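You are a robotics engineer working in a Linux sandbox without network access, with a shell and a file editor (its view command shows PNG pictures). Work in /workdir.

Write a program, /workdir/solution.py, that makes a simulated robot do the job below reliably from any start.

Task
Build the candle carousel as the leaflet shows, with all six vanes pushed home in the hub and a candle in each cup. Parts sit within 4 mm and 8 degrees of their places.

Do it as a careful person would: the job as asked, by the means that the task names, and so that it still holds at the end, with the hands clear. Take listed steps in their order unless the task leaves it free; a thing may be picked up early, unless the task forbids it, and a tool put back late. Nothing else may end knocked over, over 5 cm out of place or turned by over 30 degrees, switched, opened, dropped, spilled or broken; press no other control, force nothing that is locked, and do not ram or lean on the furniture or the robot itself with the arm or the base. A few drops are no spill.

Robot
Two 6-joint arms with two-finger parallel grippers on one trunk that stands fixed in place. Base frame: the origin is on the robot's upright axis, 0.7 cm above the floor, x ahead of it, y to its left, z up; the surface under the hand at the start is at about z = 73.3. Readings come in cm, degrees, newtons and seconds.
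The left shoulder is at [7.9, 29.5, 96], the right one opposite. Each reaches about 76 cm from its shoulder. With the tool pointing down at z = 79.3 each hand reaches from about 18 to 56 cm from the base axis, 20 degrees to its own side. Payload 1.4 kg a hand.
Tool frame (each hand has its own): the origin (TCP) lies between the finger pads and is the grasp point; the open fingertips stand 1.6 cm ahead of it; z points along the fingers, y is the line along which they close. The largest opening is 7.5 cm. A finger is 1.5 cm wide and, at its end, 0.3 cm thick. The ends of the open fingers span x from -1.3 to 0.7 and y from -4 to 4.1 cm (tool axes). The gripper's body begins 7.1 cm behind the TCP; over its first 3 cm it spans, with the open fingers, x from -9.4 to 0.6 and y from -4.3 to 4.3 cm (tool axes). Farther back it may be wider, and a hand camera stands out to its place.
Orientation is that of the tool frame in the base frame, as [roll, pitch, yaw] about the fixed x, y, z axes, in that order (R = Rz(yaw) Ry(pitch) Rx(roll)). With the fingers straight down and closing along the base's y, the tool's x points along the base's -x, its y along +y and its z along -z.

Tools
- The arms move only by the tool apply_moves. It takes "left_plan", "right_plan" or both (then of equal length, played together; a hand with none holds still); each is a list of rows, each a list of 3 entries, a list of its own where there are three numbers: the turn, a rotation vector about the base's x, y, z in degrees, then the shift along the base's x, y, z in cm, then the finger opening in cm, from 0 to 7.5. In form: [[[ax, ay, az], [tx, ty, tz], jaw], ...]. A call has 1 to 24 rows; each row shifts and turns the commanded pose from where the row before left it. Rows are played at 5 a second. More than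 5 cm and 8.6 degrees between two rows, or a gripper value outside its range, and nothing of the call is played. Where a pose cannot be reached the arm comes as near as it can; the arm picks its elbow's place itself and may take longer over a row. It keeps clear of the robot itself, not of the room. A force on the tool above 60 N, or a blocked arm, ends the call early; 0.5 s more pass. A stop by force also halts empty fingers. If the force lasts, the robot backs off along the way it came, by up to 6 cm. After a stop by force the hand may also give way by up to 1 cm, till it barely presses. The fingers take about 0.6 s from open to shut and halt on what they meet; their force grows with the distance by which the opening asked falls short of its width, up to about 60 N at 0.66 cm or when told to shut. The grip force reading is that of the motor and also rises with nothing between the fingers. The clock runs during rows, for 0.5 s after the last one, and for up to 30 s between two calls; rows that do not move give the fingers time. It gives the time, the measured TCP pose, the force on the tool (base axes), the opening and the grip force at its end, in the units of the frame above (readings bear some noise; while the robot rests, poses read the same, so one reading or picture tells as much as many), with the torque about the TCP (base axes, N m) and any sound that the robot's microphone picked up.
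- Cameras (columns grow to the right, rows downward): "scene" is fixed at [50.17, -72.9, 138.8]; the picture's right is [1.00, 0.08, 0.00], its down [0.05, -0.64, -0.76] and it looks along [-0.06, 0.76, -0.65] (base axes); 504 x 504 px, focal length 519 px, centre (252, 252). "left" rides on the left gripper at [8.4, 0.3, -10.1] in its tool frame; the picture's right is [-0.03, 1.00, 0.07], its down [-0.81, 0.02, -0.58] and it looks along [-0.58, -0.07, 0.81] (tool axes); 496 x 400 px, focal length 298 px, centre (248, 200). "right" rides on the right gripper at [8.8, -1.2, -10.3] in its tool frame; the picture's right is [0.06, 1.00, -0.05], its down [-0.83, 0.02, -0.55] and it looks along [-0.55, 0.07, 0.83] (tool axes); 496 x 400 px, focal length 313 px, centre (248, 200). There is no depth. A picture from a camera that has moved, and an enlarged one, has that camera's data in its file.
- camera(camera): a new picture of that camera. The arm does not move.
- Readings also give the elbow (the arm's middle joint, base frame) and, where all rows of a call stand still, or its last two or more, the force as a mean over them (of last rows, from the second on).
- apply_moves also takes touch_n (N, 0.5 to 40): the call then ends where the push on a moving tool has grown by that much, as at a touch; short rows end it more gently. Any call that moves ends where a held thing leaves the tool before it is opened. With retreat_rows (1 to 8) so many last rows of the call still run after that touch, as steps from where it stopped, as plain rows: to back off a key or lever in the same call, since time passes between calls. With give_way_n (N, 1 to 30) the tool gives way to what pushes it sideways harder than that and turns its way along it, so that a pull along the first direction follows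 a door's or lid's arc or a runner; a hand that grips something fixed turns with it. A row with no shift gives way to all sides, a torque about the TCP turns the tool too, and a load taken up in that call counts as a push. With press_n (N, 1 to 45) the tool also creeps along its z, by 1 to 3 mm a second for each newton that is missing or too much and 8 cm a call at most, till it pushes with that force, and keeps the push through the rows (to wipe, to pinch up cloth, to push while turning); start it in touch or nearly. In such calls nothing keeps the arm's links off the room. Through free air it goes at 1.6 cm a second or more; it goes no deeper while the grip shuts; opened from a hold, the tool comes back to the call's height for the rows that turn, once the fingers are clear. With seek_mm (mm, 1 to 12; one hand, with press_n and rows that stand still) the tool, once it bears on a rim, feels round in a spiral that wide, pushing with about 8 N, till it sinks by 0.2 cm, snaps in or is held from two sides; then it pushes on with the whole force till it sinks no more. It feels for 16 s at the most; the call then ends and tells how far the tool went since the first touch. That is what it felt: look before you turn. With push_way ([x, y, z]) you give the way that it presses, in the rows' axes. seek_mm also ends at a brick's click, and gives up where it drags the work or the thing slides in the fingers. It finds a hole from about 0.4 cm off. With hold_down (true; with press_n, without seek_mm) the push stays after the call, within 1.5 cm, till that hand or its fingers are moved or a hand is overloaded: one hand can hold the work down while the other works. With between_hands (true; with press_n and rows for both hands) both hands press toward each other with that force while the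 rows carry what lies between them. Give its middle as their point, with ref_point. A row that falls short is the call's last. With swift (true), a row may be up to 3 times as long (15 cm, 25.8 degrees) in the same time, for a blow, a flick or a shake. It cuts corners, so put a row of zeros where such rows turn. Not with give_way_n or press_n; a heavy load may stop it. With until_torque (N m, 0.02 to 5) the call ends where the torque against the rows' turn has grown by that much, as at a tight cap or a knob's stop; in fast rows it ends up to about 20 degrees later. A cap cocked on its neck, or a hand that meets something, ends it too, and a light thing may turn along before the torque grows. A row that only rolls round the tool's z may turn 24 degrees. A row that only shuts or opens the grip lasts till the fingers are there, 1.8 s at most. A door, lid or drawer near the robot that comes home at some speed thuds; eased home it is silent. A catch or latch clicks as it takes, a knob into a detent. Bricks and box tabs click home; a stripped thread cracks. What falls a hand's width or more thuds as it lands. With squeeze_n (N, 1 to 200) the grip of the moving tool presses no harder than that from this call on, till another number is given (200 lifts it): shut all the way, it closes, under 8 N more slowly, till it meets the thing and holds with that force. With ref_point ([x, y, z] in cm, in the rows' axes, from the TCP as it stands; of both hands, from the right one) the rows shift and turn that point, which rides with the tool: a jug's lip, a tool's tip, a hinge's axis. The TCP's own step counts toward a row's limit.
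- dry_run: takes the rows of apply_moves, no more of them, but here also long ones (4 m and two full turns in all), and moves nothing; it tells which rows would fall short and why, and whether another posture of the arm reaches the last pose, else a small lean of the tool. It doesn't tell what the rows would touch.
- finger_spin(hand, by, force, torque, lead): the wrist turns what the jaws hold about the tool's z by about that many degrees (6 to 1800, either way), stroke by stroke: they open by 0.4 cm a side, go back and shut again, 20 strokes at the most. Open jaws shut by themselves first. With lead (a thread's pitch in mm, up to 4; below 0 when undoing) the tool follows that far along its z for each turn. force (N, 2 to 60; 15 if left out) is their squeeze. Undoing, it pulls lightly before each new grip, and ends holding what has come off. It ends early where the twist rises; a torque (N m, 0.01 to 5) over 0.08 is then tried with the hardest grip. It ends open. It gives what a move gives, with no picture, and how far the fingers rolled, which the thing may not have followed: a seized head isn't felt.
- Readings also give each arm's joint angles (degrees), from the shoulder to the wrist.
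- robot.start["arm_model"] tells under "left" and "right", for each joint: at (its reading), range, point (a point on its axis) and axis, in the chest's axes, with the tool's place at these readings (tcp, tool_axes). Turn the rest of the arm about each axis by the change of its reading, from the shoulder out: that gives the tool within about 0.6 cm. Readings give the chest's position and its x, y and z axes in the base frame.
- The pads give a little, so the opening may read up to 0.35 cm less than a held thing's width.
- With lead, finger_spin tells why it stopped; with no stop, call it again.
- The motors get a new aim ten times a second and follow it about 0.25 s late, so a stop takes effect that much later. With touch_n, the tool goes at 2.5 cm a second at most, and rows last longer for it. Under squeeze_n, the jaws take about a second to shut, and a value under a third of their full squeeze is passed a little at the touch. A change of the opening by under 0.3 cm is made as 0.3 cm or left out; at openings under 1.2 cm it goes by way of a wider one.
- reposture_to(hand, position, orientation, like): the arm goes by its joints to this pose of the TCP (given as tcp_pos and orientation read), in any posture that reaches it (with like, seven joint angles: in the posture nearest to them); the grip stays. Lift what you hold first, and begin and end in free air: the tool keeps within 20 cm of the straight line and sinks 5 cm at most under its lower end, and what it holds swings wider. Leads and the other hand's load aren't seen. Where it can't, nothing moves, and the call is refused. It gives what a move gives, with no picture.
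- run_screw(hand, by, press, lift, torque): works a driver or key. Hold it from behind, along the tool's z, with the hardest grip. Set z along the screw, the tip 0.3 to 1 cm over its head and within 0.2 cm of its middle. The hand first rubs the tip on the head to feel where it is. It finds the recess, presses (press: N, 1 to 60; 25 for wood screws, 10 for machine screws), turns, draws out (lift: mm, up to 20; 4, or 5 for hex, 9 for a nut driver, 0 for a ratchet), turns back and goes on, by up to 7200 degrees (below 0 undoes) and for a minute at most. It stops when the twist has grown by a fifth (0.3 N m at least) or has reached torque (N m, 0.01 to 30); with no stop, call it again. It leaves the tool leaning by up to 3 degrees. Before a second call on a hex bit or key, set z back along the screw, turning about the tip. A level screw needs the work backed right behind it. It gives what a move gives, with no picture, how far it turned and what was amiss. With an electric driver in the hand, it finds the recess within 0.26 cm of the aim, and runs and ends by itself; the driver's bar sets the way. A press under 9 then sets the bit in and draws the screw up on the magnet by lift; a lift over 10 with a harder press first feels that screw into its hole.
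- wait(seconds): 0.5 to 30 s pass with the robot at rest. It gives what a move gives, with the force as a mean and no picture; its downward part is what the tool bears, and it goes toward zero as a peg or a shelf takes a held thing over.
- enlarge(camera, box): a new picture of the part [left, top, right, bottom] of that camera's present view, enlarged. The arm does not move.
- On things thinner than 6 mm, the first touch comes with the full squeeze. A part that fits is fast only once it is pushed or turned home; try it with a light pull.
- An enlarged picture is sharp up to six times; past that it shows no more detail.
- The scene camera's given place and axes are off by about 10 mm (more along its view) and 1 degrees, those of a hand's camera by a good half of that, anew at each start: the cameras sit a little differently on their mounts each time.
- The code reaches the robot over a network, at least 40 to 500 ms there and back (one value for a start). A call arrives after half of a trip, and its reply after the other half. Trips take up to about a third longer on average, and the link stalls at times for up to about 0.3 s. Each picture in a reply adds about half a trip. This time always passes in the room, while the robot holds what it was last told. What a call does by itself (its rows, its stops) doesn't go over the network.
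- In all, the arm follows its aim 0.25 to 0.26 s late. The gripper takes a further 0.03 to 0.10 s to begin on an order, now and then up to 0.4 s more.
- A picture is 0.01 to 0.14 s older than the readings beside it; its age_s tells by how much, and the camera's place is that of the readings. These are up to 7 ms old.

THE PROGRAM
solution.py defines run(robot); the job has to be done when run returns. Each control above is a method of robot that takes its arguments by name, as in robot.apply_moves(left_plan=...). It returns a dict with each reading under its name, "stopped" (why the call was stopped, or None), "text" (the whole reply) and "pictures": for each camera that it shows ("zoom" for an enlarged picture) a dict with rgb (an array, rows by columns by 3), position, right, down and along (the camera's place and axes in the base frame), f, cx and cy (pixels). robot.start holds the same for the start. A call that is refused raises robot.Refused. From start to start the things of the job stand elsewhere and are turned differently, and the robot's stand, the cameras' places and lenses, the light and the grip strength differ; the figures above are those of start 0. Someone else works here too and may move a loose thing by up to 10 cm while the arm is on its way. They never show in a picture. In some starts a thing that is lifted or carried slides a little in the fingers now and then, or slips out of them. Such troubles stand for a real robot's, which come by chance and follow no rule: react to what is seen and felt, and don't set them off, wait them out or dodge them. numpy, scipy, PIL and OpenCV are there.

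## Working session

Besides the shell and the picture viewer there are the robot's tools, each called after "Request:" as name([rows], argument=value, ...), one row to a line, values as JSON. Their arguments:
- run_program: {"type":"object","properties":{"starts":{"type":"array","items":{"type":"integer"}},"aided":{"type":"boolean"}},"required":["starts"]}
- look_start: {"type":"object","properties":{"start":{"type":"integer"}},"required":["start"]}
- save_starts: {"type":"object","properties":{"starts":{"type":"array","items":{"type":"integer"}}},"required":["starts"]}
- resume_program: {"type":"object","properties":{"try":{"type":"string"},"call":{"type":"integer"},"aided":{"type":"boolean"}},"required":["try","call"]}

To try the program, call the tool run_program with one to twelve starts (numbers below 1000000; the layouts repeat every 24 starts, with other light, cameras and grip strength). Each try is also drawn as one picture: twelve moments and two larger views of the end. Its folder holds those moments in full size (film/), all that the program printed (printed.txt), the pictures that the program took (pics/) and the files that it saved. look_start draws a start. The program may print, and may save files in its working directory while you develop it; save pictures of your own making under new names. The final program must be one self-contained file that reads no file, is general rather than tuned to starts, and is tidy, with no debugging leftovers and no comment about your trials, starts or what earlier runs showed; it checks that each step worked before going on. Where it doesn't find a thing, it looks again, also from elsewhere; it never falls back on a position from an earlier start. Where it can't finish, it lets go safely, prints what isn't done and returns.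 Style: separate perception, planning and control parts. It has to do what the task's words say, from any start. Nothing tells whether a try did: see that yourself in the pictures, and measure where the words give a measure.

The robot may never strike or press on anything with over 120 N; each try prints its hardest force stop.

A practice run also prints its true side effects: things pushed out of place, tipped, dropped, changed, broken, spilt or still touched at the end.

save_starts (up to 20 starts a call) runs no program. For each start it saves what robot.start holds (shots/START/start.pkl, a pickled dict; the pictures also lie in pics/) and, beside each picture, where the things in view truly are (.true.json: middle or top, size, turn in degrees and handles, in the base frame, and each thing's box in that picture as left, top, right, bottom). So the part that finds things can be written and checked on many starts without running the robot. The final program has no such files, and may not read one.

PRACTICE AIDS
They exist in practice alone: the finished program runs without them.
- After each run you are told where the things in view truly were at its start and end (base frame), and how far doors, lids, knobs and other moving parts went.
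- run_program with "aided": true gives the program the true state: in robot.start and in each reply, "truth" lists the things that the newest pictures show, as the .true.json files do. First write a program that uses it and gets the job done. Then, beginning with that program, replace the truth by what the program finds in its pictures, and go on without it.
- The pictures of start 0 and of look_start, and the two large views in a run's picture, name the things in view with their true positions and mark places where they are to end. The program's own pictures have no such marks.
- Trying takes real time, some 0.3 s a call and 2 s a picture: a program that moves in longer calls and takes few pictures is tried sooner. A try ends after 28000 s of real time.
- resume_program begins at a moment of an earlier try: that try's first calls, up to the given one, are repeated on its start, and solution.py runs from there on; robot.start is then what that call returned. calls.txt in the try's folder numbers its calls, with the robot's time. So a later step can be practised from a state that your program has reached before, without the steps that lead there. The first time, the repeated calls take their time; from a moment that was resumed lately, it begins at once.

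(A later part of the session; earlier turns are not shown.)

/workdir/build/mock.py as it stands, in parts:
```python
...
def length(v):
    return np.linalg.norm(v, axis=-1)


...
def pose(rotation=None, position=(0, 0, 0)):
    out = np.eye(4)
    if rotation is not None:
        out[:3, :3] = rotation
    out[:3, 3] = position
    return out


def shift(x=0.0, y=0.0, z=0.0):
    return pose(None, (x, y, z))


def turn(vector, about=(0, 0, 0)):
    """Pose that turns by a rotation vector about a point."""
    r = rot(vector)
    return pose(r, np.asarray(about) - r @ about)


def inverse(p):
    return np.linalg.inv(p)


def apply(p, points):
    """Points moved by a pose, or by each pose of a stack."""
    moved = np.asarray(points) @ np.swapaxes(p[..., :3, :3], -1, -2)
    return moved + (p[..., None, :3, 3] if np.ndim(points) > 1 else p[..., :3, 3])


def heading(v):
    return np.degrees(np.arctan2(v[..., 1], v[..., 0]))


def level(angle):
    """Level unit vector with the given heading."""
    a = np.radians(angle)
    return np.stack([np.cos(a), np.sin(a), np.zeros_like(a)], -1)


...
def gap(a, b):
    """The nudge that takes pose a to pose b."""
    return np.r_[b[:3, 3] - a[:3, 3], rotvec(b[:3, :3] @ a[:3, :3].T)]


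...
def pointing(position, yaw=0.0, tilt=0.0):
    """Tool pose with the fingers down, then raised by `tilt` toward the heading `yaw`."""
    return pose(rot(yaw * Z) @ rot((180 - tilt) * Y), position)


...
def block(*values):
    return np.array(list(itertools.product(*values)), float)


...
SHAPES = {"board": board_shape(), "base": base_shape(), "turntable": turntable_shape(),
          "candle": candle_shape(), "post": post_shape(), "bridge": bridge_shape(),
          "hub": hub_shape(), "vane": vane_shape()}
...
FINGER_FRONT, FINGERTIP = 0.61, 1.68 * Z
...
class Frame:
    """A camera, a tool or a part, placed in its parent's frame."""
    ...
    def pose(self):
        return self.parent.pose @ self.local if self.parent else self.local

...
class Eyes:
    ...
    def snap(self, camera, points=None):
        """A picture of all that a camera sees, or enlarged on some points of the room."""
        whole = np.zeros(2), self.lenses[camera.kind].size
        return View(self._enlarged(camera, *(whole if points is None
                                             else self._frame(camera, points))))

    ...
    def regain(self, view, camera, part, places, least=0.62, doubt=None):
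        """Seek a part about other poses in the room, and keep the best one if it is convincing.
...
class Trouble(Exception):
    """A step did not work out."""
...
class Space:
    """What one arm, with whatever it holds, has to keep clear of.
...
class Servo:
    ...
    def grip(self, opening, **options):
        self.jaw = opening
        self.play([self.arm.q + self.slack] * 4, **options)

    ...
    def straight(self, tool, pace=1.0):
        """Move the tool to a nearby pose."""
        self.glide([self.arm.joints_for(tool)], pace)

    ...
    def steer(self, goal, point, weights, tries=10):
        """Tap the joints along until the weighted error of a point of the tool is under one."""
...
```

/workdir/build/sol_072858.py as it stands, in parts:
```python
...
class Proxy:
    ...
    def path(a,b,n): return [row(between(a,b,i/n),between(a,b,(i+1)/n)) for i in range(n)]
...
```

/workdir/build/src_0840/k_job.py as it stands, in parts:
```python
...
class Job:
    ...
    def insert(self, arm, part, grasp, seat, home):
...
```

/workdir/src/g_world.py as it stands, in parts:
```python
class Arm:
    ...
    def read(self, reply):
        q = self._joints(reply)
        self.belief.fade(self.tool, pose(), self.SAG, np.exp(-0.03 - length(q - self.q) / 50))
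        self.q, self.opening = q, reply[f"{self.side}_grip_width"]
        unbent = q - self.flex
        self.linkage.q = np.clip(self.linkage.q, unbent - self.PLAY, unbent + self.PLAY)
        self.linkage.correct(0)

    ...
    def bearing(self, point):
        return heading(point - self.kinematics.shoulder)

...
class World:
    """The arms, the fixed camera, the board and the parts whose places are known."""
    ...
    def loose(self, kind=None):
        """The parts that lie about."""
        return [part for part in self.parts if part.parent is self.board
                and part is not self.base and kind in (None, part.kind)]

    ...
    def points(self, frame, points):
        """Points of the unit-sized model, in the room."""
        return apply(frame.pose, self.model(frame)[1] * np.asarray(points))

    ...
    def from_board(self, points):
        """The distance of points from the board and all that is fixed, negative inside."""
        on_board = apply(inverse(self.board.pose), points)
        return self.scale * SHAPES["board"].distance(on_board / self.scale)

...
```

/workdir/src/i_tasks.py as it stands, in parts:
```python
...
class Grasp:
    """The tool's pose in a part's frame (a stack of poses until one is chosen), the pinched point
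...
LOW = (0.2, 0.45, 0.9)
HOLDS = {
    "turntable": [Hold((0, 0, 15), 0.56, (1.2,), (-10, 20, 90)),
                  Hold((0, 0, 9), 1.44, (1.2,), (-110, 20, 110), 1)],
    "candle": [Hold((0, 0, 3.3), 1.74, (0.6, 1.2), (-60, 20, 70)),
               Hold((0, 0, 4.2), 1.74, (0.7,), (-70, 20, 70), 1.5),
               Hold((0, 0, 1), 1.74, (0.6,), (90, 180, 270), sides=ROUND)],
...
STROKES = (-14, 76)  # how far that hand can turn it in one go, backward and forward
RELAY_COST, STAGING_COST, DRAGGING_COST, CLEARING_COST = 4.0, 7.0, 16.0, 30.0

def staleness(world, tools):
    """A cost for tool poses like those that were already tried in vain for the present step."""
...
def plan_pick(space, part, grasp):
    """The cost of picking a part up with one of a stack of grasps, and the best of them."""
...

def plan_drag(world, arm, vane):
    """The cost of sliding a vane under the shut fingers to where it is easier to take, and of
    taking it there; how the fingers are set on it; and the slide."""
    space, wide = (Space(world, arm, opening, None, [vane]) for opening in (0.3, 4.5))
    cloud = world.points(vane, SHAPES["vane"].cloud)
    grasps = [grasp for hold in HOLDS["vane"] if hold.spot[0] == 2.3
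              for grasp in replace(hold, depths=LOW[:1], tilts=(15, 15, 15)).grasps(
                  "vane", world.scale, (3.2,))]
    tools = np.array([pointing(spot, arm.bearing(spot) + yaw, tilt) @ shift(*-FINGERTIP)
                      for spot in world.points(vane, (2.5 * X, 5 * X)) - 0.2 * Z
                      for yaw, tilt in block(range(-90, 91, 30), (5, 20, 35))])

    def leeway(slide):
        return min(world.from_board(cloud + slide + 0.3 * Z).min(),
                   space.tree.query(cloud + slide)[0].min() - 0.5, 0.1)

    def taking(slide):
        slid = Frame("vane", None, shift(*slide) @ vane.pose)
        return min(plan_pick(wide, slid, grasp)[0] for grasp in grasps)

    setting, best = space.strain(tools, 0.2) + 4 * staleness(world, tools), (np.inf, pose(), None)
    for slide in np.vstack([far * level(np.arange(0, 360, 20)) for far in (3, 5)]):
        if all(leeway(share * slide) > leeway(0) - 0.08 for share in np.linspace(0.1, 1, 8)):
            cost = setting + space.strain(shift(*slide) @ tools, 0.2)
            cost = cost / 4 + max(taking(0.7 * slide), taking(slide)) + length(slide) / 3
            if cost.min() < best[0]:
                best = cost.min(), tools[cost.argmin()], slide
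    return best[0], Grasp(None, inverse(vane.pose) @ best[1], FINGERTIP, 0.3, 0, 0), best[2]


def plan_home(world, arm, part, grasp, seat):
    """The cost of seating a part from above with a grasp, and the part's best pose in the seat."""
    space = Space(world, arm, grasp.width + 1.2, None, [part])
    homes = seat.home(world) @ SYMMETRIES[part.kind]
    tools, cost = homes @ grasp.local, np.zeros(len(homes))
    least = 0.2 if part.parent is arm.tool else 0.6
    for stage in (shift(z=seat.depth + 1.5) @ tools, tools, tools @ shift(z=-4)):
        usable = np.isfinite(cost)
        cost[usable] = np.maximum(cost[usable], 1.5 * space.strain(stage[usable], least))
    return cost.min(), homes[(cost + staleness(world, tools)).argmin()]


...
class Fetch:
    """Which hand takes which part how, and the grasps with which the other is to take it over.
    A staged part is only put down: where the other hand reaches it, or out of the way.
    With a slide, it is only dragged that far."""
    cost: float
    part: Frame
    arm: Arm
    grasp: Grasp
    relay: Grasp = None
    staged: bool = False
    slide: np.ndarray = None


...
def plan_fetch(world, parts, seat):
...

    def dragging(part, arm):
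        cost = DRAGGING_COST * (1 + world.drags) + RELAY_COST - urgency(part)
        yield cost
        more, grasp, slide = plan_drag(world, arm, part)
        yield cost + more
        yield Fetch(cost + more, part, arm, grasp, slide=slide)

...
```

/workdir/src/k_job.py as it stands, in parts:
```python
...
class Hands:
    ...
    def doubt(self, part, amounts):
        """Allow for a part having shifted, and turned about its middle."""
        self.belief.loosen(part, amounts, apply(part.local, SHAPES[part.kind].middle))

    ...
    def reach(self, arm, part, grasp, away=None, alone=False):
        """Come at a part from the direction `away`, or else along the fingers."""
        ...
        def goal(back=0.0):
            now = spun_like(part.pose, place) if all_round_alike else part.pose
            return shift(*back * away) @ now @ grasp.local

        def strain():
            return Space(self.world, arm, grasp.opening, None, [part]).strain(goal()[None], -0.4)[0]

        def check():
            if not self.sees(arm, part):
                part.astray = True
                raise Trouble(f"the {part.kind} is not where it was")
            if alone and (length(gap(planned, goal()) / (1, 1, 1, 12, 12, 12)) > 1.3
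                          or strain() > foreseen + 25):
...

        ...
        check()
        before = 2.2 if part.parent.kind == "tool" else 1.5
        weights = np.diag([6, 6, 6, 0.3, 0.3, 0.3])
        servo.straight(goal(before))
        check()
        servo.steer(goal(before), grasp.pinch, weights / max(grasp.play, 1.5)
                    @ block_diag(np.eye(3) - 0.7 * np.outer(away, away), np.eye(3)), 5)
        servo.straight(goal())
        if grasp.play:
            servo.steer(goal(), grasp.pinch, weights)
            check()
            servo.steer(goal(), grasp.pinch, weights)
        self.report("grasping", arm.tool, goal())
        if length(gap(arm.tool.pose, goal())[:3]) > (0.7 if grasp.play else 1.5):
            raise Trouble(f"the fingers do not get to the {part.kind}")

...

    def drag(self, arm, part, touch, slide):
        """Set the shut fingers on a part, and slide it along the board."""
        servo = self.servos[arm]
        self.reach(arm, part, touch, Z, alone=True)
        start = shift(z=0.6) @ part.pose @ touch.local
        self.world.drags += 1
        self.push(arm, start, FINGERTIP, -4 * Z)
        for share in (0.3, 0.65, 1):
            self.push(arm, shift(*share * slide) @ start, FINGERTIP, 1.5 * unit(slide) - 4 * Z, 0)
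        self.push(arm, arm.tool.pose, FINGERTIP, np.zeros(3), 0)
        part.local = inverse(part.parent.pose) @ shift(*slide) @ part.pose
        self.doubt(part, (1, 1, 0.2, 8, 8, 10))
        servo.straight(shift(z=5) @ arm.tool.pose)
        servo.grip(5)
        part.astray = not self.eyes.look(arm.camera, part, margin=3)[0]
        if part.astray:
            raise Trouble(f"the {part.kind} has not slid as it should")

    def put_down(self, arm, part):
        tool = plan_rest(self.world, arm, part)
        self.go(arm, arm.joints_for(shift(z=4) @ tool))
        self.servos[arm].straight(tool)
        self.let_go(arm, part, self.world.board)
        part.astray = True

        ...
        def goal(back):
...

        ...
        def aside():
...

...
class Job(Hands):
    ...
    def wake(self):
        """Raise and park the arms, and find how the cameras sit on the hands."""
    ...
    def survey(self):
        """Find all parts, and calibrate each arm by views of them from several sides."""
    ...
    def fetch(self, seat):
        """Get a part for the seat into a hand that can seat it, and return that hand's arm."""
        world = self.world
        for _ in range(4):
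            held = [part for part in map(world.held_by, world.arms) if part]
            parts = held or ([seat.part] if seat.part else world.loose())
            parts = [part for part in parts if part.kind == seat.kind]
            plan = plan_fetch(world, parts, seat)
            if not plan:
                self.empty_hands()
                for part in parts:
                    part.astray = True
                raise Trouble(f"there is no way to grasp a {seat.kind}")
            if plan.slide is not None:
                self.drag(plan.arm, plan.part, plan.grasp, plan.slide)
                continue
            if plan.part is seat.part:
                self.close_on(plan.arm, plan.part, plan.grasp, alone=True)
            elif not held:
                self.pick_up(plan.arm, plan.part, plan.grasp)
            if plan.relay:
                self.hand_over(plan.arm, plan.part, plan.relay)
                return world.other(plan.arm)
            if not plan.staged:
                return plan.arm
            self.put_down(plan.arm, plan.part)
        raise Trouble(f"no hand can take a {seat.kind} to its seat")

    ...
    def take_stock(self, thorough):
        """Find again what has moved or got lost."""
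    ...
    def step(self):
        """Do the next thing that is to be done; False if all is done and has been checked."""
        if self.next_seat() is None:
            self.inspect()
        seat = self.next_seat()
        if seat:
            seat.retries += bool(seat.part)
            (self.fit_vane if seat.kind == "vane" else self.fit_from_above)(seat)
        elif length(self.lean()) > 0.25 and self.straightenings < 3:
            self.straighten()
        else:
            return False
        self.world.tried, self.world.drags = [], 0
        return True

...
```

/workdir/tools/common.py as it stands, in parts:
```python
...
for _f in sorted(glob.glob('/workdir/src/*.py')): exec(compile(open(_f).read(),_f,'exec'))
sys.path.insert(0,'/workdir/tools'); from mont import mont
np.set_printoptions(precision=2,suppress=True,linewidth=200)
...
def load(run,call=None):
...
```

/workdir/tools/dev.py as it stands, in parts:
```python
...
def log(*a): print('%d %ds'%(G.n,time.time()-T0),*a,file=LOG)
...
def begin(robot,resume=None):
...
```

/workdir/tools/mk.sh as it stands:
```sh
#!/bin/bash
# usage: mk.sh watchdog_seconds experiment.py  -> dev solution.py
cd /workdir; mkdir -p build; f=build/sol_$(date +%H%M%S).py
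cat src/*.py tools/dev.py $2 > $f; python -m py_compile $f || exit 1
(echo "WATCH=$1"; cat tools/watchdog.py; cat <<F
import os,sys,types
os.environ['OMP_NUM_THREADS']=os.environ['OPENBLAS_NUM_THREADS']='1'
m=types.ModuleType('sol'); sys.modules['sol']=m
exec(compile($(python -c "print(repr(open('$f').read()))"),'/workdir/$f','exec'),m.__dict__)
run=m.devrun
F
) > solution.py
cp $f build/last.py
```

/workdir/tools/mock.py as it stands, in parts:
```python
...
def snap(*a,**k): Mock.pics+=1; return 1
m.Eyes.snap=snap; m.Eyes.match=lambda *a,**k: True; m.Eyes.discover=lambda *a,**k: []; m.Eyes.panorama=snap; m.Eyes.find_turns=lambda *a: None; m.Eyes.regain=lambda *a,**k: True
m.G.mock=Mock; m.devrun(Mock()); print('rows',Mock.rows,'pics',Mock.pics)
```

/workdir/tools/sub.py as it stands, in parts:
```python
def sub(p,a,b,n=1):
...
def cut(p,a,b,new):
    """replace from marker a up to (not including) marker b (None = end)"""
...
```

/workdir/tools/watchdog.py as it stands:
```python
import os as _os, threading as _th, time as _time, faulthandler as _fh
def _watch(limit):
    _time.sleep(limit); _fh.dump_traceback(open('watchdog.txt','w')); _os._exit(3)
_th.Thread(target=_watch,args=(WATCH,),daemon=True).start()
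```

```bash
cd /workdir && cat src/g_world.py; sed -n 1,120p src/a_geom.py
```

```text
class Arm:
    """What is known of one arm: its readings, its frames and the room that it takes up."""

    SIGNS = {"left": (-1, 1, 1, 1, 1, -1), "right": (1, 1, 1, 1, -1, 1)}
    PLAY = np.array([0.15, 0.09, 0.03, 0, 0, 0])
    STIFFNESS = np.array([8000, 8000, 8000, 1000, 1000, 700]) * np.radians(1)**2
    SAG = (0.1, 0.1, 0.1, 0.25, 0.25, 0.25)
    TRUNK_CORNER = (19.7, 36.0, 88.1)

    def __init__(self, side, start, belief):
        self.side, self.belief = side, belief
        self.kinematics = Kinematics(start["arm_model"][side], np.array(start["chest position"]))
        self.q, self.opening = self._joints(start), start[f"{side}_grip_width"]
        self.outward = np.sign(self.kinematics.shoulder[1])
        self.flex = np.zeros(6)
        self.grasp = None
        stand = belief.add(Frame("stand", None, pose()), (0.7, 0.7, 0.7, 0.2, 0.2, 0))
        self.linkage = belief.add(Linkage(stand, self.kinematics, self.q), (1, 2, 2, 3, 2, 3))
        self.tool = belief.add(Frame("tool", self.linkage, pose()), self.SAG)
        told = Rotation.from_euler("xyz", start[f"{side}_orientation"], degrees=True).as_matrix()
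        mount = inverse(pose(told, start[f"{side}_tcp_pos"])) @ camera_pose(start["pictures"][side])
        self.camera = belief.add(Frame(side, self.tool, mount), (0.7, 0.7, 0.7, 0.5, 0.5, 0.5))

    def _joints(self, reply):
        angles = np.array(reply[f"{self.side}_joint angles"])[[0, 1, 3, 4, 5, 6]]
        return (angles - (0, 0, 0, 0, 90, 0)) * self.SIGNS[self.side]

    @property
    def readings(self):
        """The joint angles as the robot tells them."""
        return np.insert(self.q * self.SIGNS[self.side] + (0, 0, 0, 0, 90, 0), 2, 0).tolist()

    def read(self, reply):
        q = self._joints(reply)
        self.belief.fade(self.tool, pose(), self.SAG, np.exp(-0.03 - length(q - self.q) / 50))
        self.q, self.opening = q, reply[f"{self.side}_grip_width"]
        unbent = q - self.flex
        self.linkage.q = np.clip(self.linkage.q, unbent - self.PLAY, unbent + self.PLAY)
        self.linkage.correct(0)

    def tool_at(self, q):
        """Where the tool truly is at the given readings."""
        link = self.linkage
        return link.parent.pose @ self.kinematics.forward(q + link.offsets) @ self.tool.local

    def joints_for(self, tool):
        """The readings at which the tool truly has the given pose."""
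        link = self.linkage
        ideal = inverse(link.parent.pose) @ tool @ inverse(self.tool.local)
        return self.kinematics.solve(ideal) - link.offsets

    def room(self, q):
        """Degrees left before a joint's limit or the stretched elbow."""
        room = self.kinematics.room(q)
        return np.minimum(room.min(-1), (room[..., 2] - 8) / 2)

    def awkwardness(self, q):
        """A cost for each posture, infinite where it is out of reach."""
        room = self.room(q)
        cost = (np.maximum(14 - room, 0) / 7)**2 + (q[..., 4] / 70)**2 + (q[..., 5] / 150)**2
        cost += (np.maximum(48 - q[..., 2], 0) / 10)**2  # a nearly straight arm is hard to steer
        return np.where(room > 3, cost, np.inf)

    def bearing(self, point):
        return heading(point - self.kinematics.shoulder)

    def hand(self, opening):
        """Balls (centre and radius) that stand for the gripper and its camera."""
        eye = self.camera.local[:3, 3]
        stalk = [(*at, 1.0) for at in spaced((0, 0, -11), eye, 2)]
        return np.vstack([hand_balls(round(opening, 1)), (*eye + (0.6, 0, -0.8), 1.8), *stalk])

    def balls(self, q, opening):
        """Centres and radii of balls that stand for the whole arm."""
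        hand = self.hand(opening)
        joints = self.kinematics.chain(q + self.linkage.offsets)
        links = [b + (a - b) * share for a, b, count in zip(joints, joints[1:], (7, 1, 7, 2, 1))
                 for share in np.arange(count) / count]
        centres = [apply(self.tool_at(q), hand[:, :3]),
                   apply(self.linkage.parent.pose, np.stack(links, -2))]
        return np.concatenate(centres, -2), np.r_[hand[:, 3], np.full(len(links), 4.5)]

    def guard(self, q):
        """Centres and radii of the zones that the robot itself keeps free of the other arm."""
        _, elbow, _, pitch, wrist, motor, tool = self.kinematics.chain(q)
        hand = apply(tool, [self.camera.local[:3, 3], (-4.4, 0, -10)])
        links = np.stack([elbow, (elbow + pitch) / 2, pitch, wrist, motor], -2)
        return np.concatenate([links, hand], -2), np.array([7, 7, 7.8, 5, 4.5, 2.5, 4.5])

    def from_trunk(self, q):
        """How far the wrist and the hand are from the box that the robot guards round its trunk."""
        *_, pitch, wrist, motor, tool = self.kinematics.chain(q)
        hand = apply(tool, [self.camera.local[:3, 3], (0, 0, 0), (-5.2, 0, -6.7)])
        points = np.concatenate([np.stack([pitch, wrist, motor], -2), hand], -2)
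        points[..., 1] = np.abs(points[..., 1])
        beyond = points - self.TRUNK_CORNER
        gaps = length(np.maximum(beyond, 0)) + np.minimum(beyond.max(-1), 0)
        return (gaps - (0.7, 0.7, 0.7, 0, 0.4, 2.7)).min(-1)


def deflection(arm, q, point, force):
    """How far each joint must be led, in degrees, for a point of the tool to exert a force."""
    return arm.kinematics.jacobian(q + arm.linkage.offsets, point)[:3].T @ force / arm.STIFFNESS


def spacing(centres, radii, other_centres, other_radii):
    """The least gap between two sets of balls."""
    distances = length(centres[..., :, None, :] - other_centres[..., None, :, :])
    return (distances - radii[:, None] - other_radii).min((-2, -1))


class World:
    """The arms, the fixed camera, the board and the parts whose places are known."""

    def __init__(self, start):
        self.belief = Belief()
        self.arms = [Arm(side, start, self.belief) for side in ("left", "right")]
        self.overview = self.belief.add(
            Frame("scene", None, camera_pose(start["pictures"]["scene"])), (1.3, 1.3, 1.8, 1, 1, 1))
        self.board = self.base = None
        self.parts = []
        self.tried, self.drags = [], 0  # what has been tried for the present step

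    @property
    def scale(self):
        return self.belief.scale

    @property
    def cameras(self):
        return [*(arm.camera for arm in self.arms), self.overview]

    def other(self, arm):
        return self.arms[arm is self.arms[0]]

    def of_kind(self, kind):
        return [part for part in self.parts if part.kind == kind]

    def the(self, kind):
        return self.of_kind(kind)[0]

    def loose(self, kind=None):
        """The parts that lie about."""
        return [part for part in self.parts if part.parent is self.board
                and part is not self.base and kind in (None, part.kind)]

    def forget(self, part):
        for child in [other for other in self.parts if other.parent is part]:
            self.forget(child)
        self.parts.remove(part)
        self.belief.remove(part)

    def held_by(self, arm):
        return next((part for part in self.parts if part.parent is arm.tool), None)

    def model(self, frame):
        """The shape of a part or a tool, and its size."""
        for arm in self.arms:
            if frame is arm.tool:
                return hand_shape(round(arm.opening, 1)), 1.0
        return SHAPES[frame.kind], self.scale

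    def points(self, frame, points):
        """Points of the unit-sized model, in the room."""
        return apply(frame.pose, self.model(frame)[1] * np.asarray(points))

    def middle(self, part):
        return self.points(part, SHAPES[part.kind].middle)

    def from_board(self, points):
        """The distance of points from the board and all that is fixed, negative inside."""
        on_board = apply(inverse(self.board.pose), points)
        return self.scale * SHAPES["board"].distance(on_board / self.scale)

    def rules_out(self, part):
        """Whether a part would lie off the table, or in a cup, whose rim looks like a candle."""
        on_board, on_base = (apply(inverse(frame.pose), self.middle(part)) / self.scale
                             for frame in (self.board, self.base))
        in_cup = length((on_base - CUPS)[:, :2]).min() < 1.5 and on_base[2] < CUP_TOP + 0.6
        return in_cup or on_board[1] < TABLE_EDGE

    def screens(self, frame, spot, eyes):
        """For each eye, whether a part or a tool stands between it and a spot, or nearly so."""
        (shape, scale), inward = self.model(frame), inverse(frame.pose)
        return shape.hides(apply(inward, eyes) / scale, apply(inward, spot) / scale, 0.6)


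"""Builds the candle carousel with two arms, in the order of the leaflet.

Models:     the shapes of the kit's parts and of the hand, and the arms' kinematics.
Perception: shapes are fitted to the pictures' edges, and one filter joins all fits, so that
            the cameras, the arms and the parts are located together.
Planning:   free routes, viewpoints, grasps, hand-overs and the places where the hands meet.
Control:    commands for the soft joints, and the moves of the hands, each checked by sight.
The job:    one seat after the other; after a setback, all is found anew.
"""

import heapq
import itertools
from contextlib import suppress
from dataclasses import dataclass, replace
from functools import cache, cached_property, lru_cache, partial

import cv2
import numpy as np
from scipy.linalg import block_diag
from scipy.sparse.csgraph import dijkstra
from scipy.spatial import ConvexHull, cKDTree
from scipy.spatial.transform import Rotation

# ----------------------------------------------------------------------------------------
# Geometry. Lengths are in cm and angles in degrees; a pose is a 4 x 4 matrix.
# ----------------------------------------------------------------------------------------

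X, Y, Z = np.eye(3)


def unit(v):
    v = np.asarray(v, float)
    return v / np.maximum(np.linalg.norm(v, axis=-1, keepdims=True), 1e-12)


def length(v):
    return np.linalg.norm(v, axis=-1)


def wrap(angle, period=360.0):
    return (angle + period / 2) % period - period / 2


def skew(v):
    return np.array([[0, -v[2], v[1]], [v[2], 0, -v[0]], [-v[1], v[0], 0]])


def rot(vector):
    """Rotation matrix of a rotation vector."""
    vector = np.radians(vector)
    angle = max(np.sqrt(vector @ vector), 1e-9)
    k = skew(vector / angle)
    return np.eye(3) + np.sin(angle) * k + (1 - np.cos(angle)) * k @ k


def rotvec(matrix):
    return Rotation.from_matrix(matrix[..., :3, :3]).as_rotvec(degrees=True)


def pose(rotation=None, position=(0, 0, 0)):
    out = np.eye(4)
    if rotation is not None:
        out[:3, :3] = rotation
    out[:3, 3] = position
    return out


def shift(x=0.0, y=0.0, z=0.0):
    return pose(None, (x, y, z))


def turn(vector, about=(0, 0, 0)):
    """Pose that turns by a rotation vector about a point."""
    r = rot(vector)
    return pose(r, np.asarray(about) - r @ about)


def inverse(p):
    return np.linalg.inv(p)


def apply(p, points):
    """Points moved by a pose, or by each pose of a stack."""
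    moved = np.asarray(points) @ np.swapaxes(p[..., :3, :3], -1, -2)
    return moved + (p[..., None, :3, 3] if np.ndim(points) > 1 else p[..., :3, 3])


def heading(v):
    return np.degrees(np.arctan2(v[..., 1], v[..., 0]))


def level(angle):
    """Level unit vector with the given heading."""
    a = np.radians(angle)
    return np.stack([np.cos(a), np.sin(a), np.zeros_like(a)], -1)


def nudge(p, step):
    """Shift a pose by step[:3] and turn it about its own origin by step[3:], in outer axes."""
    return pose(rot(step[3:]) @ p[:3, :3], p[:3, 3] + step[:3])


def gap(a, b):
    """The nudge that takes pose a to pose b."""
    return np.r_[b[:3, 3] - a[:3, 3], rotvec(b[:3, :3] @ a[:3, :3].T)]


def between(a, b, share):
    return nudge(a, gap(a, b) * share)


def spun_like(p, other):
    """A pose turned about its own z to agree with a similar one."""
    return p @ turn(rotvec(inverse(p) @ other) * Z)


def carry(arm, axes=np.eye(3)):
    """Matrix that restates a nudge for a point at the given arm, and then in other axes."""
    return np.block([[axes, -axes @ np.radians(skew(arm))], [np.zeros((3, 3)), axes]])
```

```bash
cd /workdir && cat src/h_eyes.py; cat tools/sub.py
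```

```text
def turns(yaws, *tilts):
    return [rot(yaw * Z) @ rot(tilt) for yaw in yaws for tilt in tilts or [0 * Z]]


@dataclass
class Looks:
    """How to search for a kind of part: a point of it, its paint there, and how it may lie."""
    count: int
    least: float
    anchor: tuple
    paint: int
    usual: list
    fallen: list


LOOKS = {
    "base": Looks(1, 0.6, (0, 0, PLATE_TOP), PLAIN, turns(range(-180, 0, 6)), []),
    "turntable": Looks(1, 0.6, (0, -2.8, 1.5), WHITE, turns(range(0, 360, 25)),
                       turns(range(0, 360, 8), 104 * X, -104 * X)),
    "post": Looks(2, 0.6, (0, 0, 8), RED, turns([0]), turns(range(0, 180, 5), 90 * Y)),
    "hub": Looks(1, 0.7, (1.7, 0, 1.8), RED, turns(range(0, 360, 50)),
                 turns(range(0, 360, 15), -90 * Y, -133 * Y)),
    "bridge": Looks(1, 0.7, (3, 0, 0.6), GREEN, turns(np.arange(0, 360, 8)),
                    turns(np.arange(0, 360, 8), 90 * X)),
    "vane": Looks(6, 0.66, (8, 0, 0), WOOD, turns(range(0, 360, 8), -5 * X, -35 * X), []),
    "candle": Looks(4, 0.8, (0, 0, 2.8), WAX, turns([0]), turns(range(0, 360, 15), 90 * Y)),
}
TABLE_HEIGHT = 73.3  # as told; only the first guess for the cameras
WORK_AREA = block((16, 76), (-58, 66), (TABLE_HEIGHT, TABLE_HEIGHT + 15))
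FIT_NOISE = np.diag([0.015, 0.015, 0.05, 0.25, 0.25, 0.15, 0.002])**2


def surroundings(points, margin):
    return np.vstack([points + margin * way for way in (X, -X, Y, -Y, Z, -Z)])


class Eyes:
    """Takes pictures and brings what they show into the world's estimate."""

    def __init__(self, robot, world):
        self.robot, self.world = robot, world
        self.lenses = {name: View(picture) for name, picture in robot.start["pictures"].items()}

    def _enlarged(self, camera, corner, size):
        box = [int(v) for v in (*corner, *(corner + size))]
        return self.robot.enlarge(camera=camera.kind, box=box)["pictures"]["zoom"]

    def _frame(self, camera, points):
        """Corner and size of the part of a camera's picture that holds the points."""
        lens = self.lenses[camera.kind]
        pixels = np.clip(lens.pixels(apply(inverse(camera.pose), points)), 0, lens.size)
        size = 2 * np.round(lens.size / 2 * np.clip((np.ptp(pixels, axis=0) / lens.size).max(),
                                                    1 / 6, 1))
        corner = np.round((pixels.min(0) + pixels.max(0) - size) / 2)
        return np.clip(corner, 0, lens.size - size), size

    def snap(self, camera, points=None):
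        """A picture of all that a camera sees, or enlarged on some points of the room."""
        whole = np.zeros(2), self.lenses[camera.kind].size
        return View(self._enlarged(camera, *(whole if points is None
                                             else self._frame(camera, points))))

    def panorama(self):
        """The fixed camera's view of the work area, joined from four enlarged pictures."""
        camera = self.world.overview
        corner, size = self._frame(camera, WORK_AREA)
        tiles = [[self._enlarged(camera, corner + size / 2 * (column, row), size / 2)
                  for column in range(2)] for row in range(2)]
        rgb = np.vstack([np.hstack([tile["rgb"] for tile in row]) for row in tiles])
        return View({**tiles[0][0], "rgb": rgb})

    def cover(self, camera, target=None):
        """A test of which points before a camera are hidden by anything but the target."""
        world, into_camera = self.world, inverse(camera.pose)
        frames = world.parts + [arm.tool for arm in world.arms]
        bodies = [(*world.model(frame), into_camera @ frame.pose,
                   0.02 if frame.kind != "tool" else 0.1 if frame is camera.parent else 0.25)
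                  for frame in frames if frame is not target]
        arms = [arm.balls(arm.q, arm.opening) for arm in world.arms if camera is not arm.camera]
        balls = np.vstack([np.c_[apply(into_camera, centres), radii][radii > 3]
                           for centres, radii in arms])

        def behind(points, centres, radii):
            along = np.clip(unit(points) @ centres.T, 0, length(points)[:, None])
            return length(along[..., None] * unit(points)[:, None] - centres) < radii

        def hidden(points):
            covered = behind(points, balls[:, :3], balls[:, 3]).any(1)
            for shape, scale, place, grow in bodies:
                middle = apply(place, [scale * shape.middle])
                near = ~covered & behind(points, middle, scale * shape.radius + grow)[:, 0]
                if near.any():
                    inward = inverse(place)
                    covered[near] = shape.hides(apply(inward, points[near]) / scale,
                                                inward[:3, 3] / scale, grow)
            return covered

        return hidden

    def _matcher(self, view, camera, part):
        shape, scale = self.world.model(part)
        relative, spread = self.world.belief.relation(part, camera)
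        return Matcher(view, shape, relative, scale, spread, self.cover(camera, part))

    def _fit(self, view, camera, part):
        fit = self._matcher(view, camera, part).best()
        if fit is None or fit.support >= 25 or part.parent is camera.parent:
            return fit
        return fit if part.parent and part.parent.kind == "tool" and fit.merit > 0.75 else None

    def _accept(self, camera, part, fit):
        self.world.belief.absorb(part, camera, fit.information, fit.pull, FIT_NOISE)

    def match(self, view, camera, part, strays=False, least=0.5):
        """True if the view shows the part, False if it should but doesn't, None if it can't."""
        fit = self._fit(view, camera, part)
        if fit is None:
            return None
        doubtful = fit.merit < (0.7 if fit.support > 40 else 0.55) or fit.surprise > 22
        if strays and doubtful and self.regain(view, camera, part, [part.pose],
                                               max(fit.merit + 0.12, 0.66)):
            return True
        if fit.merit > least:
            self._accept(camera, part, fit)
            return True
        return False if fit.merit <= 0.5 else None

    def regain(self, view, camera, part, places, least=0.62, doubt=None):
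        """Seek a part about other poses in the room, and keep the best one if it is convincing.
        For a held part, which is mostly hidden, the earlier poses are favoured."""
        belief, held = self.world.belief, part.parent.kind == "tool"
        if doubt is None:
            doubt = (0.7, 0.7, 0.7, 8, 8, 8) if held else resting_doubt(part.kind)
        spread, best = belief.spread, (None, part.local, belief.spread)
        for place in places:
            if least < (0.92 if held else 1):
                part.local, belief.spread = inverse(part.parent.pose) @ place, spread.copy()
                belief.loosen(part, doubt, apply(part.local, SHAPES[part.kind].middle))
                fit = self._fit(view, camera, part)
                if fit and fit.credit > least:
                    least, best = fit.credit + 0.07 * held, (fit, part.local, belief.spread)
        fit, part.local, belief.spread = best
        if fit:
            self._accept(camera, part, fit)
        return fit is not None

    def look(self, camera, *parts, margin=1.5, least=0.5):
        """Take one picture of the parts and tell for each whether it was seen."""
        shown = [self.world.points(part, self._matcher(self.lenses[camera.kind], camera, part)
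                                   .visible(np.zeros(7), 100)[0]) for part in parts]
        if max(map(len, shown)) < 12:
            return [None] * len(parts)
        view = self.snap(camera, surroundings(np.vstack(shown), margin))
        unfixed = camera.parent, self.world.board, *self.world.of_kind("turntable")
        return [self.match(view, camera, part, part.parent in unfixed, least) for part in parts]

    def locate_camera(self, arm, views):
        """Find how the camera sits on the hand, from views of the fingers at several openings."""
        belief = self.world.belief

        def matcher(view, opening):
            relative, spread = belief.relation(arm.tool, arm.camera)
            return Matcher(view, hand_shape(opening), relative, 1.0, spread)

        shifts = block(*[np.arange(-2.7, 2.7, 0.14)] * 3)
        shifts = shifts[length(shifts) < 2.8]
        score = sum(matcher(view.halved, opening).scores(shifts) for view, opening in views)
        belief.fade(arm.camera, arm.camera.local @ shift(*-shifts[score.argmax()]),
                    (0.3, 0.3, 0.3, 0.5, 0.5, 0.5))
        for view, opening in views:
            fit = matcher(view, opening).best()
            if fit and fit.merit > 0.5:
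                self._accept(arm.camera, arm.tool, fit)

    def guesses(self, view, camera, kind, rotations, hidden):
        """Poses in the room at which the view roughly shows such a part, the likeliest first."""
        world, looks, shape = self.world, LOOKS[kind], SHAPES[kind]
        eye, axes, scale = camera.pose[:3, 3], camera.pose[:3, :3], world.scale
        floor = world.board.pose[2, 3] if world.board else TABLE_HEIGHT + BOARD_THICKNESS
        rays = view.rays(view.seeds(looks.paint, 1 + (kind in ("base", "vane")), 5)) @ axes.T
        rays, found = rays[unit(rays)[:, 2] < -0.3], []

        @lru_cache
        def cells(height):
            spots = eye + rays * (height - eye[2]) / rays[:, 2:]
            spots = spots[np.all((spots > WORK_AREA[0]) & (spots < WORK_AREA[-1]), 1)]
            spots = spots[~hidden((spots - eye) @ axes)] if len(spots) else spots
            cell = np.round(spots[:, :2] / (0.3 * (eye[2] - floor))) @ (1, 1000)
            return [spots[cell == key] for key in np.unique(cell)]

        for rotation in rotations:
            anchor = scale * rotation @ looks.anchor
            height = floor + anchor[2] - scale * (shape.corners @ rotation[2]).min()
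            for spots in cells(round(height, 1)):
                guess = inverse(camera.pose) @ pose(rotation, spots.mean(0) - anchor)
                score = Matcher(view, shape, guess, scale, np.eye(7)).scores(
                    (spots - spots.mean(0)) @ axes)
                for _ in range(min(looks.count, 3) if len(rotations) > 1 else 8):
                    best = score.argmax()
                    found.append((score[best], pose(rotation, spots[best] - anchor)))
                    score[length(spots - spots[best]) < 1.5] = 0
        return [place for score, place in sorted(found, key=lambda f: -f[0]) if score > 0.1]

    def search(self, view, camera, kind, rotations):
        """Fits of parts of a kind anywhere in a view, the best first."""
        world, shape = self.world, SHAPES[kind]
        hidden = self.cover(camera, world.base)
        root = np.zeros((7, 7))
        root[:6, :6] = carry(np.zeros(3), camera.pose[:3, :3].T) * resting_doubt(kind)
        root[6, 6] = np.sqrt(world.belief.spread[0, 0])
        tried, fits = [], []
        for place in self.guesses(view.halved, camera, kind, rotations, hidden):
            middle = apply(place, shape.middle)
            if len(tried) < 6 + 4 * LOOKS[kind].count and sum(
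                    length(middle - other) < 1.5 for other in tried) < 2:
                tried.append(middle)
                matcher = Matcher(view, shape, inverse(camera.pose) @ place, world.scale,
                                  root @ root.T, hidden)
                fits += filter(None, [matcher.refine(np.zeros(7), (5, 3, 3))])
        fits = sorted((fit for fit in fits if fit.credit > LOOKS[kind].least),
                      key=lambda fit: -fit.credit)
        middles = np.array([apply(fit.relative, shape.middle) for fit in fits])
        return [fit for i, fit in enumerate(fits) if np.all(length(middles[:i] - middles[i]) > 1)]

    def missing(self):
        return [kind for kind in LOOKS if len(self.world.of_kind(kind)) < LOOKS[kind].count]

    def discover(self, view, camera):
        """Add to the world those missing parts that a view shows."""
        world = self.world
        for fallen, (kind, looks) in itertools.product((False, True), LOOKS.items()):
            if kind not in self.missing() or not (world.board or kind == "base"):
                continue
            for fit in self.search(view, camera, kind, looks.fallen if fallen else looks.usual):
                if kind in self.missing() and self._unexplained(camera, kind, fit):
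                    part = self._enter(kind, camera.pose @ fit.relative)
                    self.match(view, camera, part)
                    self.vet(camera, part)

    def review(self, camera, seek=True):
        """Check the loose parts against all that a camera sees, and seek the missing ones there."""
        world = self.world
        view = self.panorama() if camera is world.overview else self.snap(camera)
        for part in world.of_kind("base") + world.loose():
            if self.match(view, camera, part) is False:
                self.vet(camera, part)
        if seek:
            self.discover(view, camera)
        if world.board:
            self.match(view, camera, world.board)

    def vet(self, camera, part):
        """Forget a loose part unless an enlarged picture bears it out, either way round."""
        world, middle = self.world, self.world.middle(part)
        view = self.snap(camera, surroundings(world.points(part, SHAPES[part.kind].corners), 1.5))
        if part is world.base:
            self.match(view, camera, part)
        elif not self.regain(view, camera, part, [part.pose, turn(180 * Z, middle) @ part.pose],
                             LOOKS[part.kind].least) or world.rules_out(part):
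            world.forget(part)

    def find_in_hand(self, arm, part, camera):
        """Whether a camera sees the part in an arm's fingers, be it swung round in them."""
        swings = sorted(range(-90, 91, 15), key=abs)
        places = [part.pose @ turn(angle * X) for angle in swings[:9] if part.kind == "vane"]
        places += [arm.tool.pose @ turn(angle * Y, arm.grasp.pinch) @ part.local
                   for angle in swings]
        places += [part.pose @ shift(*step) for step in surroundings(np.zeros(3), 1.8)]
        return self.regain(self.snap(camera), camera, part, places)

    def find_turns(self, view, camera):
        """Find how far the turntable and the hub with its vanes have turned in the carousel."""
        world = self.world
        for kind, most in (("turntable", 60), ("hub", 30)):
            for part in [part for part in world.of_kind(kind) if part.parent in world.parts]:
                places = [part.pose @ turn(angle * Z) for angle in range(-most, most, 10)]
                self.regain(view, camera, part, places, doubt=(0.1, 0.1, 0.1, 0.5, 0.5, 6))
        self.find_vanes([(view, camera)])

    def find_vanes(self, views):
        """The hub looks the same after each sixth of a turn, so see on which sides its vanes are.
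        Returns whether they are where they were thought to be."""
        vanes = [vane for vane in self.world.of_kind("vane") if vane.parent.kind == "hub"]
        if not vanes:
            return True
        hub, merits = vanes[0].parent, []
        choices = hub.local @ spins(Z, 60)
        for hub.local in choices:
            fits = [self._fit(view, camera, vane) for vane in vanes for view, camera in views]
            merits.append(sum(np.clip(fit.merit, 0.4, 0.8) if fit else 0.6 for fit in fits))
        best = np.argmax(merits) if max(merits) > merits[0] + 0.3 else 0
        hub.local = choices[best]
        self.report(merits)
        return best == 0

    def report(self, merits):
        pass

    def find_board(self):
        """Follow the board, with all that lies on it, if it has slid on the table."""
        world, view = self.world, self.snap(self.world.overview, WORK_AREA)
        if self.match(view, world.overview, world.board) is False:
            spread = world.belief.spread.copy()
            world.belief.loosen(world.board, (1.5, 1.5, 0, 0, 0, 1.5))
            if not self.match(view, world.overview, world.board, least=0.65):
                world.belief.spread = spread

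    def find_base(self, camera):
        """Whether a camera sees the base, be it in another place with all that it carries."""
        world, base = self.world, self.world.base
        seen = self.look(camera, base)[0]
        if seen is not False:
            return seen
        view = self.snap(camera, world.points(base, block((-23, 23), (-23, 23), (0, 12))))
        shifts = block(*[np.arange(-12, 12, 0.3)] * 2, (0,))
        shifts = shifts[length(shifts) < 12]
        local, axes, found = base.local, camera.pose[:3, :3], []
        for yaw in range(-60, 61, 4):
            base.local = local @ turn(yaw * Z)
            score = sum(self._matcher(view.halved, camera, part).scores(shifts @ axes)
                        for part in world.parts if base in (part, part.parent))
            found.append((score.max(), shift(*shifts[score.argmax()]) @ base.pose))
        base.local = local
        found.sort(key=lambda each: -each[0])
        places = [place for score, place in found[:5] if score > 0.8 * found[0][0]]
        return self.regain(view, camera, base, places, doubt=(0.7, 0.7, 0, 0, 0, 6))

    def _unexplained(self, camera, kind, fit):
        """Whether a fit lies on pixels that no known part accounts for."""
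        shape = SHAPES[kind]
        inner = self.world.scale * (shape.middle + 0.8 * (shape.cloud[::3] - shape.middle))
        return self.cover(camera, self.world.base)(2 * apply(fit.relative, inner)).mean() < 0.6

    def _enter(self, kind, place):
        world = self.world
        doubt = resting_doubt(kind)
        if world.board is None:
            level_place = pose(rot(heading(place[:3, 0]) * Z), place[:3, 3])
            world.board = world.belief.add(Frame("board", None, level_place),
                                           (5, 5, 1.5, 0.1, 0.1, 5))
            doubt = (0.3, 0.3, 0.01, 0.01, 0.01, 1)
        part = Frame(kind, world.board, inverse(world.board.pose) @ place)
        world.parts.append(world.belief.add(part, doubt))
        if kind == "base":
            world.base = part
        return part


def resting_doubt(kind):
    """How far the pose of a part that lies about may be from a rough guess."""
    tilt = {"vane": 12, "bridge": 8, "base": 0.1}.get(kind, 2)
    return np.array([0.7, 0.7, 0.7, tilt, tilt, 6])


def sub(p,a,b,n=1):
    p='/workdir/'+p; s=open(p).read(); assert a in s,(p,a); open(p,'w').write(s.replace(a,b) if n==0 else s.replace(a,b,n))
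def cut(p,a,b,new):
    """replace from marker a up to (not including) marker b (None = end)"""
    p='/workdir/'+p; s=open(p).read(); i=s.index(a); k=len(s) if b is None else s.index(b,i); open(p,'w').write(s[:i]+new+s[k:])
```

```bash
cd /workdir && cp -r src src_041 && cat > /tmp/e.py <<'EOF'
import sys; sys.path.insert(0,'/workdir/tools')
from sub import *
cut('src/i_tasks.py','def plan_drag(','def plan_home(','''def shoved(world, vane, spot, slide):
    """The poses that a lying vane passes through when a spot of it is pushed along the board."""
    places, step, gyration = [vane.pose], slide / 6, 3.5
    for _ in range(6):
        middle, contact = apply(places[-1], world.scale * np.array([5 * X, spot]))
        lever = (contact - middle) * (1, 1, 0) / gyration
        move = (step + lever * (lever @ step)) / (1 + lever @ lever)
        swing = np.degrees(np.cross(lever, move)) / gyration
        places.append(shift(*move) @ turn(swing, middle) @ places[-1])
    return places


@dataclass
class Shove:
    """How far the fingers slide, and the poses that they are expected to push a vane through."""
    slide: np.ndarray
    places: list


def plan_shove(world, arm, vane):
    """The cost of pushing a vane with the shut fingers to where it is easier to take, and of
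    taking it there; how the fingers are set down beside it; and the shove."""
    beside, sweeping = Space(world, arm, 0.3, None), Space(world, arm, 0.3, None, [vane])
    wide, best = Space(world, arm, 4.5, None, [vane]), (np.inf, pose(), None)
    grasps = [grasp for hold in HOLDS["vane"] if hold.spot[0] == 2.3
              for grasp in replace(hold, depths=LOW[:1], tilts=(15, 15, 15)).grasps(
                  "vane", world.scale, (3.2,))]

    def leeway(place):
        cloud = apply(place, world.scale * SHAPES["vane"].cloud)
        return min(world.from_board(cloud + 0.3 * Z).min(),
                   sweeping.tree.query(cloud)[0].min() - 0.5, 0.1)

    def taking(place):
        return min(plan_pick(wide, Frame("vane", None, place), grasp)[0] for grasp in grasps)

    pushes = np.vstack([block((0.6, 2.2, 3.5), (-90, 90)), (0.6, 0), (4.8, 90), (4.8, -90)])
    for (x, angle), far in itertools.product(pushes, (2, 3.5)):
        way = level(heading(vane.pose[:3, 0]) + angle)
        places = shoved(world, vane, x * X, far * way)
        if min(map(leeway, places)) < leeway(vane.pose) - 0.15:
            continue
        afterward = max(map(taking, places[4::2])) + far / 3
        for run_up in (1.4, 2.2):
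            spot = world.points(vane, x * X) - run_up * way - 0.1 * Z
            tools = np.array([pointing(spot, arm.bearing(spot) + yaw, tilt) @ shift(*-FINGERTIP)
                              for yaw, tilt in block(range(-90, 91, 15), (5, 20, 35))])
            slide = (run_up + far) * way
            cost = beside.strain(tools, 0.1) + sweeping.strain(shift(*slide) @ tools, 0.1)
            cost = cost / 4 + 4 * staleness(world, tools) + afterward
            if cost.min() < best[0]:
                best = cost.min(), tools[cost.argmin()], Shove(slide, places)
    return best[0], Grasp(None, inverse(vane.pose) @ best[1], FINGERTIP, 0.3, 0, 0), best[2]


''')
sub('src/i_tasks.py','DRAGGING_COST','SHOVING_COST',0)
sub('src/i_tasks.py','world.drags','world.shoves',0)
sub('src/i_tasks.py','dragging(','shoving(',0)
sub('src/i_tasks.py','''more, grasp, slide = plan_drag(world, arm, part)''','''more, grasp, shove = plan_shove(world, arm, part)''')
sub('src/i_tasks.py','slide=slide','shove=shove')
sub('src/i_tasks.py','    slide: np.ndarray = None','    shove: Shove = None')
sub('src/i_tasks.py','With a slide, it is only dragged that far.','With a shove, it is only pushed aside.')
sub('src/g_world.py','self.drags','self.shoves')
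sub('src/k_job.py','self.world.drags = [], 0','self.world.shoves = [], 0')
cut('src/k_job.py','    def drag(','    def put_down(','''    def push_aside(self, arm, part, touch, shove):
        """Set the shut fingers down beside a part, and push it along the board."""
        servo = self.servos[arm]
        self.reach(arm, part, touch, Z, alone=True)
        self.world.shoves += 1
        servo.straight(shift(*shove.slide) @ arm.tool.pose, 0.6)
        part.local = inverse(part.parent.pose) @ shove.places[-1]
        self.doubt(part, (1, 1, 0.2, 8, 8, 10))
        servo.straight(shift(*5 * Z - 0.5 * shove.slide) @ arm.tool.pose)
        servo.grip(7.5)
        part.astray = not self.eyes.regain(self.eyes.snap(arm.camera), arm.camera, part,
                                           shove.places)
        if part.astray:
            raise Trouble(f"the {part.kind} has not slid as it should")

''')
sub('src/k_job.py','''            if plan.slide is not None:
                self.drag(plan.arm, plan.part, plan.grasp, plan.slide)''','''            if plan.shove:
                self.push_aside(plan.arm, plan.part, plan.grasp, plan.shove)''')
sub('src/k_job.py','''        if grasp.play:
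            servo.steer(goal(), grasp.pinch, weights)
            check()
            servo.steer(goal(), grasp.pinch, weights)
''','''        servo.steer(goal(), grasp.pinch, weights)
        check()
        servo.steer(goal(), grasp.pinch, weights)
''')
sub('src/k_job.py','> (0.7 if grasp.play else 1.5):','> 0.7:')
EOF
python /tmp/e.py; grep -n "drag" src/*.py tools/dev.py; cat > exp/drag.py <<'EOF'
def experiment(robot):
    j=begin(robot); j.wake(); j.survey(); w=j.world; R=w.arms[1]
    near=lambda v: w.from_board(w.points(v,SHAPES['vane'].cloud)*(1,1,0)+(w.board.pose[2,3]+1.2)*Z).min()
    for at in [w.middle(v) for v in sorted(w.loose('vane'),key=near) if w.middle(v)[2]<w.board.pose[2,3]+1.1][:4]:
        v=min(w.loose('vane'),key=lambda v:length(w.middle(v)-at)); p0=v.pose; t0=time.time()
        cost,touch,shove=plan_shove(w,R,v); log('DRAG',at,cost,shove and shove.slide,touch.local[:3,3],time.time()-t0)
        if shove is None: continue
        try: j.push_aside(R,v,touch,shove)
        except Trouble as t: log('TROUBLE',t); j.take_stock(False)
        v=min(w.loose('vane'),key=lambda v:length(w.middle(v)-at-shove.slide/2)); log('DRAGGED',gap(p0,shove.places[-1]),gap(p0,v.pose)); w.tried=[]
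EOF
sed -i 's/m.Eyes.find_turns=lambda \*a: None;/m.Eyes.find_turns=lambda *a: None; m.Eyes.find_vanes=lambda *a: True;/' tools/mock.py
grep -n "^import\|^from" tools/dev.py; cat tools/common.py; ls runs/041_start739/ck runs/041_start726/ck
```

```text
tools/dev.py:113:World.drags=0; Frame.astray=False; Servo.adrift=False; Arm.flex=np.zeros(6); Arm.grasp=None; Job.vane_force=8; Job.straightenings=0
2:import pickle, time, os, sys, traceback
import glob,sys,pickle,json,time
for _f in sorted(glob.glob('/workdir/src/*.py')): exec(compile(open(_f).read(),_f,'exec'))
sys.path.insert(0,'/workdir/tools'); from mont import mont
np.set_printoptions(precision=2,suppress=True,linewidth=200)
exec(open('/workdir/tools/draw.py').read())

def angle_between(a, b):
    return np.degrees(np.arccos(np.clip(np.sum(unit(a) * unit(b), -1), -1, 1)))
import types
_m=types.ModuleType('sol'); _m.__dict__.update(globals()); _m.getproxy=lambda: None; sys.modules['sol']=_m
def load(run,call=None):
    f='/workdir/runs/%s/ck/%04d.pkl'%(run,call) if call is not None else sorted(glob.glob('/workdir/runs/%s/ck/0*.pkl'%run))[0]
    j=pickle.load(open(f,'rb'))[0]; j.eyes.lenses={k:View(v) for k,v in j.eyes.lenses.items()}; return j
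def loadm(f):
    pk,v=pickle.load(open(f,'rb')); w,cam,part=pickle.loads(pk); v['rgb']=cv2.imdecode(v['png'],1); e=Eyes.__new__(Eyes); e.world=w
    return e,View(v),cam,part
def loadd(f):
    w,v,cam,a,k=pickle.load(open(f,'rb')); e=Eyes.__new__(Eyes); e.world=w
    return e,View(v),cam
runs/041_start726/ck:
0109.pkl
disc0022.pkl
disc0075.pkl
disc0082.pkl
disc0087.pkl
disc0116.pkl
disc0124.pkl
m0109_vane.pkl

runs/041_start739/ck:
disc0022.pkl
```

```bash
cd /workdir && sed -i 's/World.drags=0/World.shoves=0/' tools/dev.py && python - <<'EOF'
import sys; sys.path.insert(0,'/workdir/tools')
from sub import *
sub('src/k_job.py','''        self.reach(arm, part, touch, Z, alone=True)
        self.world.shoves += 1
''','''        self.world.shoves += 1
        self.reach(arm, part, touch, Z, alone=True)
''')
EOF
cat > /tmp/t.py <<'EOF'
exec(open('/workdir/tools/common.py').read())
World.shoves=0; Frame.astray=False
for run in sys.argv[1:]:
    j=load(run); w=j.world; R=w.arms[1]
    for v in w.loose('vane'):
        if w.middle(v)[2]>w.board.pose[2,3]+1.1: continue
        t0=time.time(); c,t,s=plan_shove(w,R,v)
        print(run,w.middle(v),round(c,1),s and s.slide,s and gap(v.pose,s.places[-1]),apply(t.local,FINGERTIP),round(time.time()-t0,1))
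EOF
OMP_NUM_THREADS=1 timeout 400 python /tmp/t.py 034_start240 034_start247 041_start726
```

```text
034_start240 [ 61.15 -29.57  74.51] 4.4 [-2.97 -4.86  0.  ] [ -2.56  -3.66   0.    -0.     0.   -26.96] [ 2.14 -2.1  -0.65] 0.7
034_start240 [ 39.59 -35.23  74.37] 3.3 [ 4.19 -0.26  0.  ] [ 2.57 -0.06  0.    0.   -0.   15.67] [2.12 2.18 0.29] 1.2
034_start240 [31.67 -6.22 73.84] 7.3 [-4.2   0.16  0.  ] [ -2.15   0.13   0.    -0.    -0.   -15.89] [ 0.58 -1.69 -1.41] 0.7
034_start240 [ 39.54 -15.15  74.55] 3.4 [4.18 0.37 0.  ] [ 1.99  0.17  0.   -0.   -0.    0.  ] [-1.62  0.02 -0.09] 0.6
034_start247 [54.33 -1.45 75.93] inf None None [ 56.61   1.06 -76.59] 0.3
034_start247 [ 66.05 -15.36  75.29] inf None None [ 22.72 -16.81 -97.17] 0.3
034_start247 [ 41.85 -26.65  75.98] 5.3 [-0.75 -4.13  0.  ] [-0.36 -1.97  0.   -0.    0.    0.  ] [-1.6   0.06 -0.06] 0.7
041_start726 [ 58.39 -40.36  74.76] 2.1 [-2.67 -3.25  0.  ] [ -1.41  -1.64   0.     0.     0.   -15.79] [ 0.6  -2.1  -0.66] 0.6
041_start726 [ 32.34 -13.43  74.02] 30.0 [ 0.6  -4.16  0.  ] [ 0.29 -1.98  0.    0.    0.    0.  ] [-1.6   0.01 -0.04] 0.7
041_start726 [ 52.85 -30.8   74.78] 6.7 [0.13 4.9  0.  ] [ 0.09  3.5   0.    0.   -0.    0.  ] [-0.8   0.02 -0.09] 0.4
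041_start726 [ 44.21 -18.29  74.9 ] 4.4 [-3.85  4.21  0.  ] [-2.36  2.58  0.   -0.    0.    0.  ] [-1.6   0.   -0.01] 0.7
041_start726 [ 36.53 -32.45  74.79] 62.0 [-2.93 -3.01  0.  ] [ -1.54  -1.51   0.     0.     0.   -15.79] [ 0.6  -2.09 -0.68] 1.5
```

```bash
cd /workdir && tools/mk.sh 1500 exp/drag.py && timeout 200 python tools/pre.py 2>&1 | tail -3
```

```text
missing [] [True, True, True] True
mount diff [ 0.01  0.   -0.02 -0.    0.    0.  ]
```

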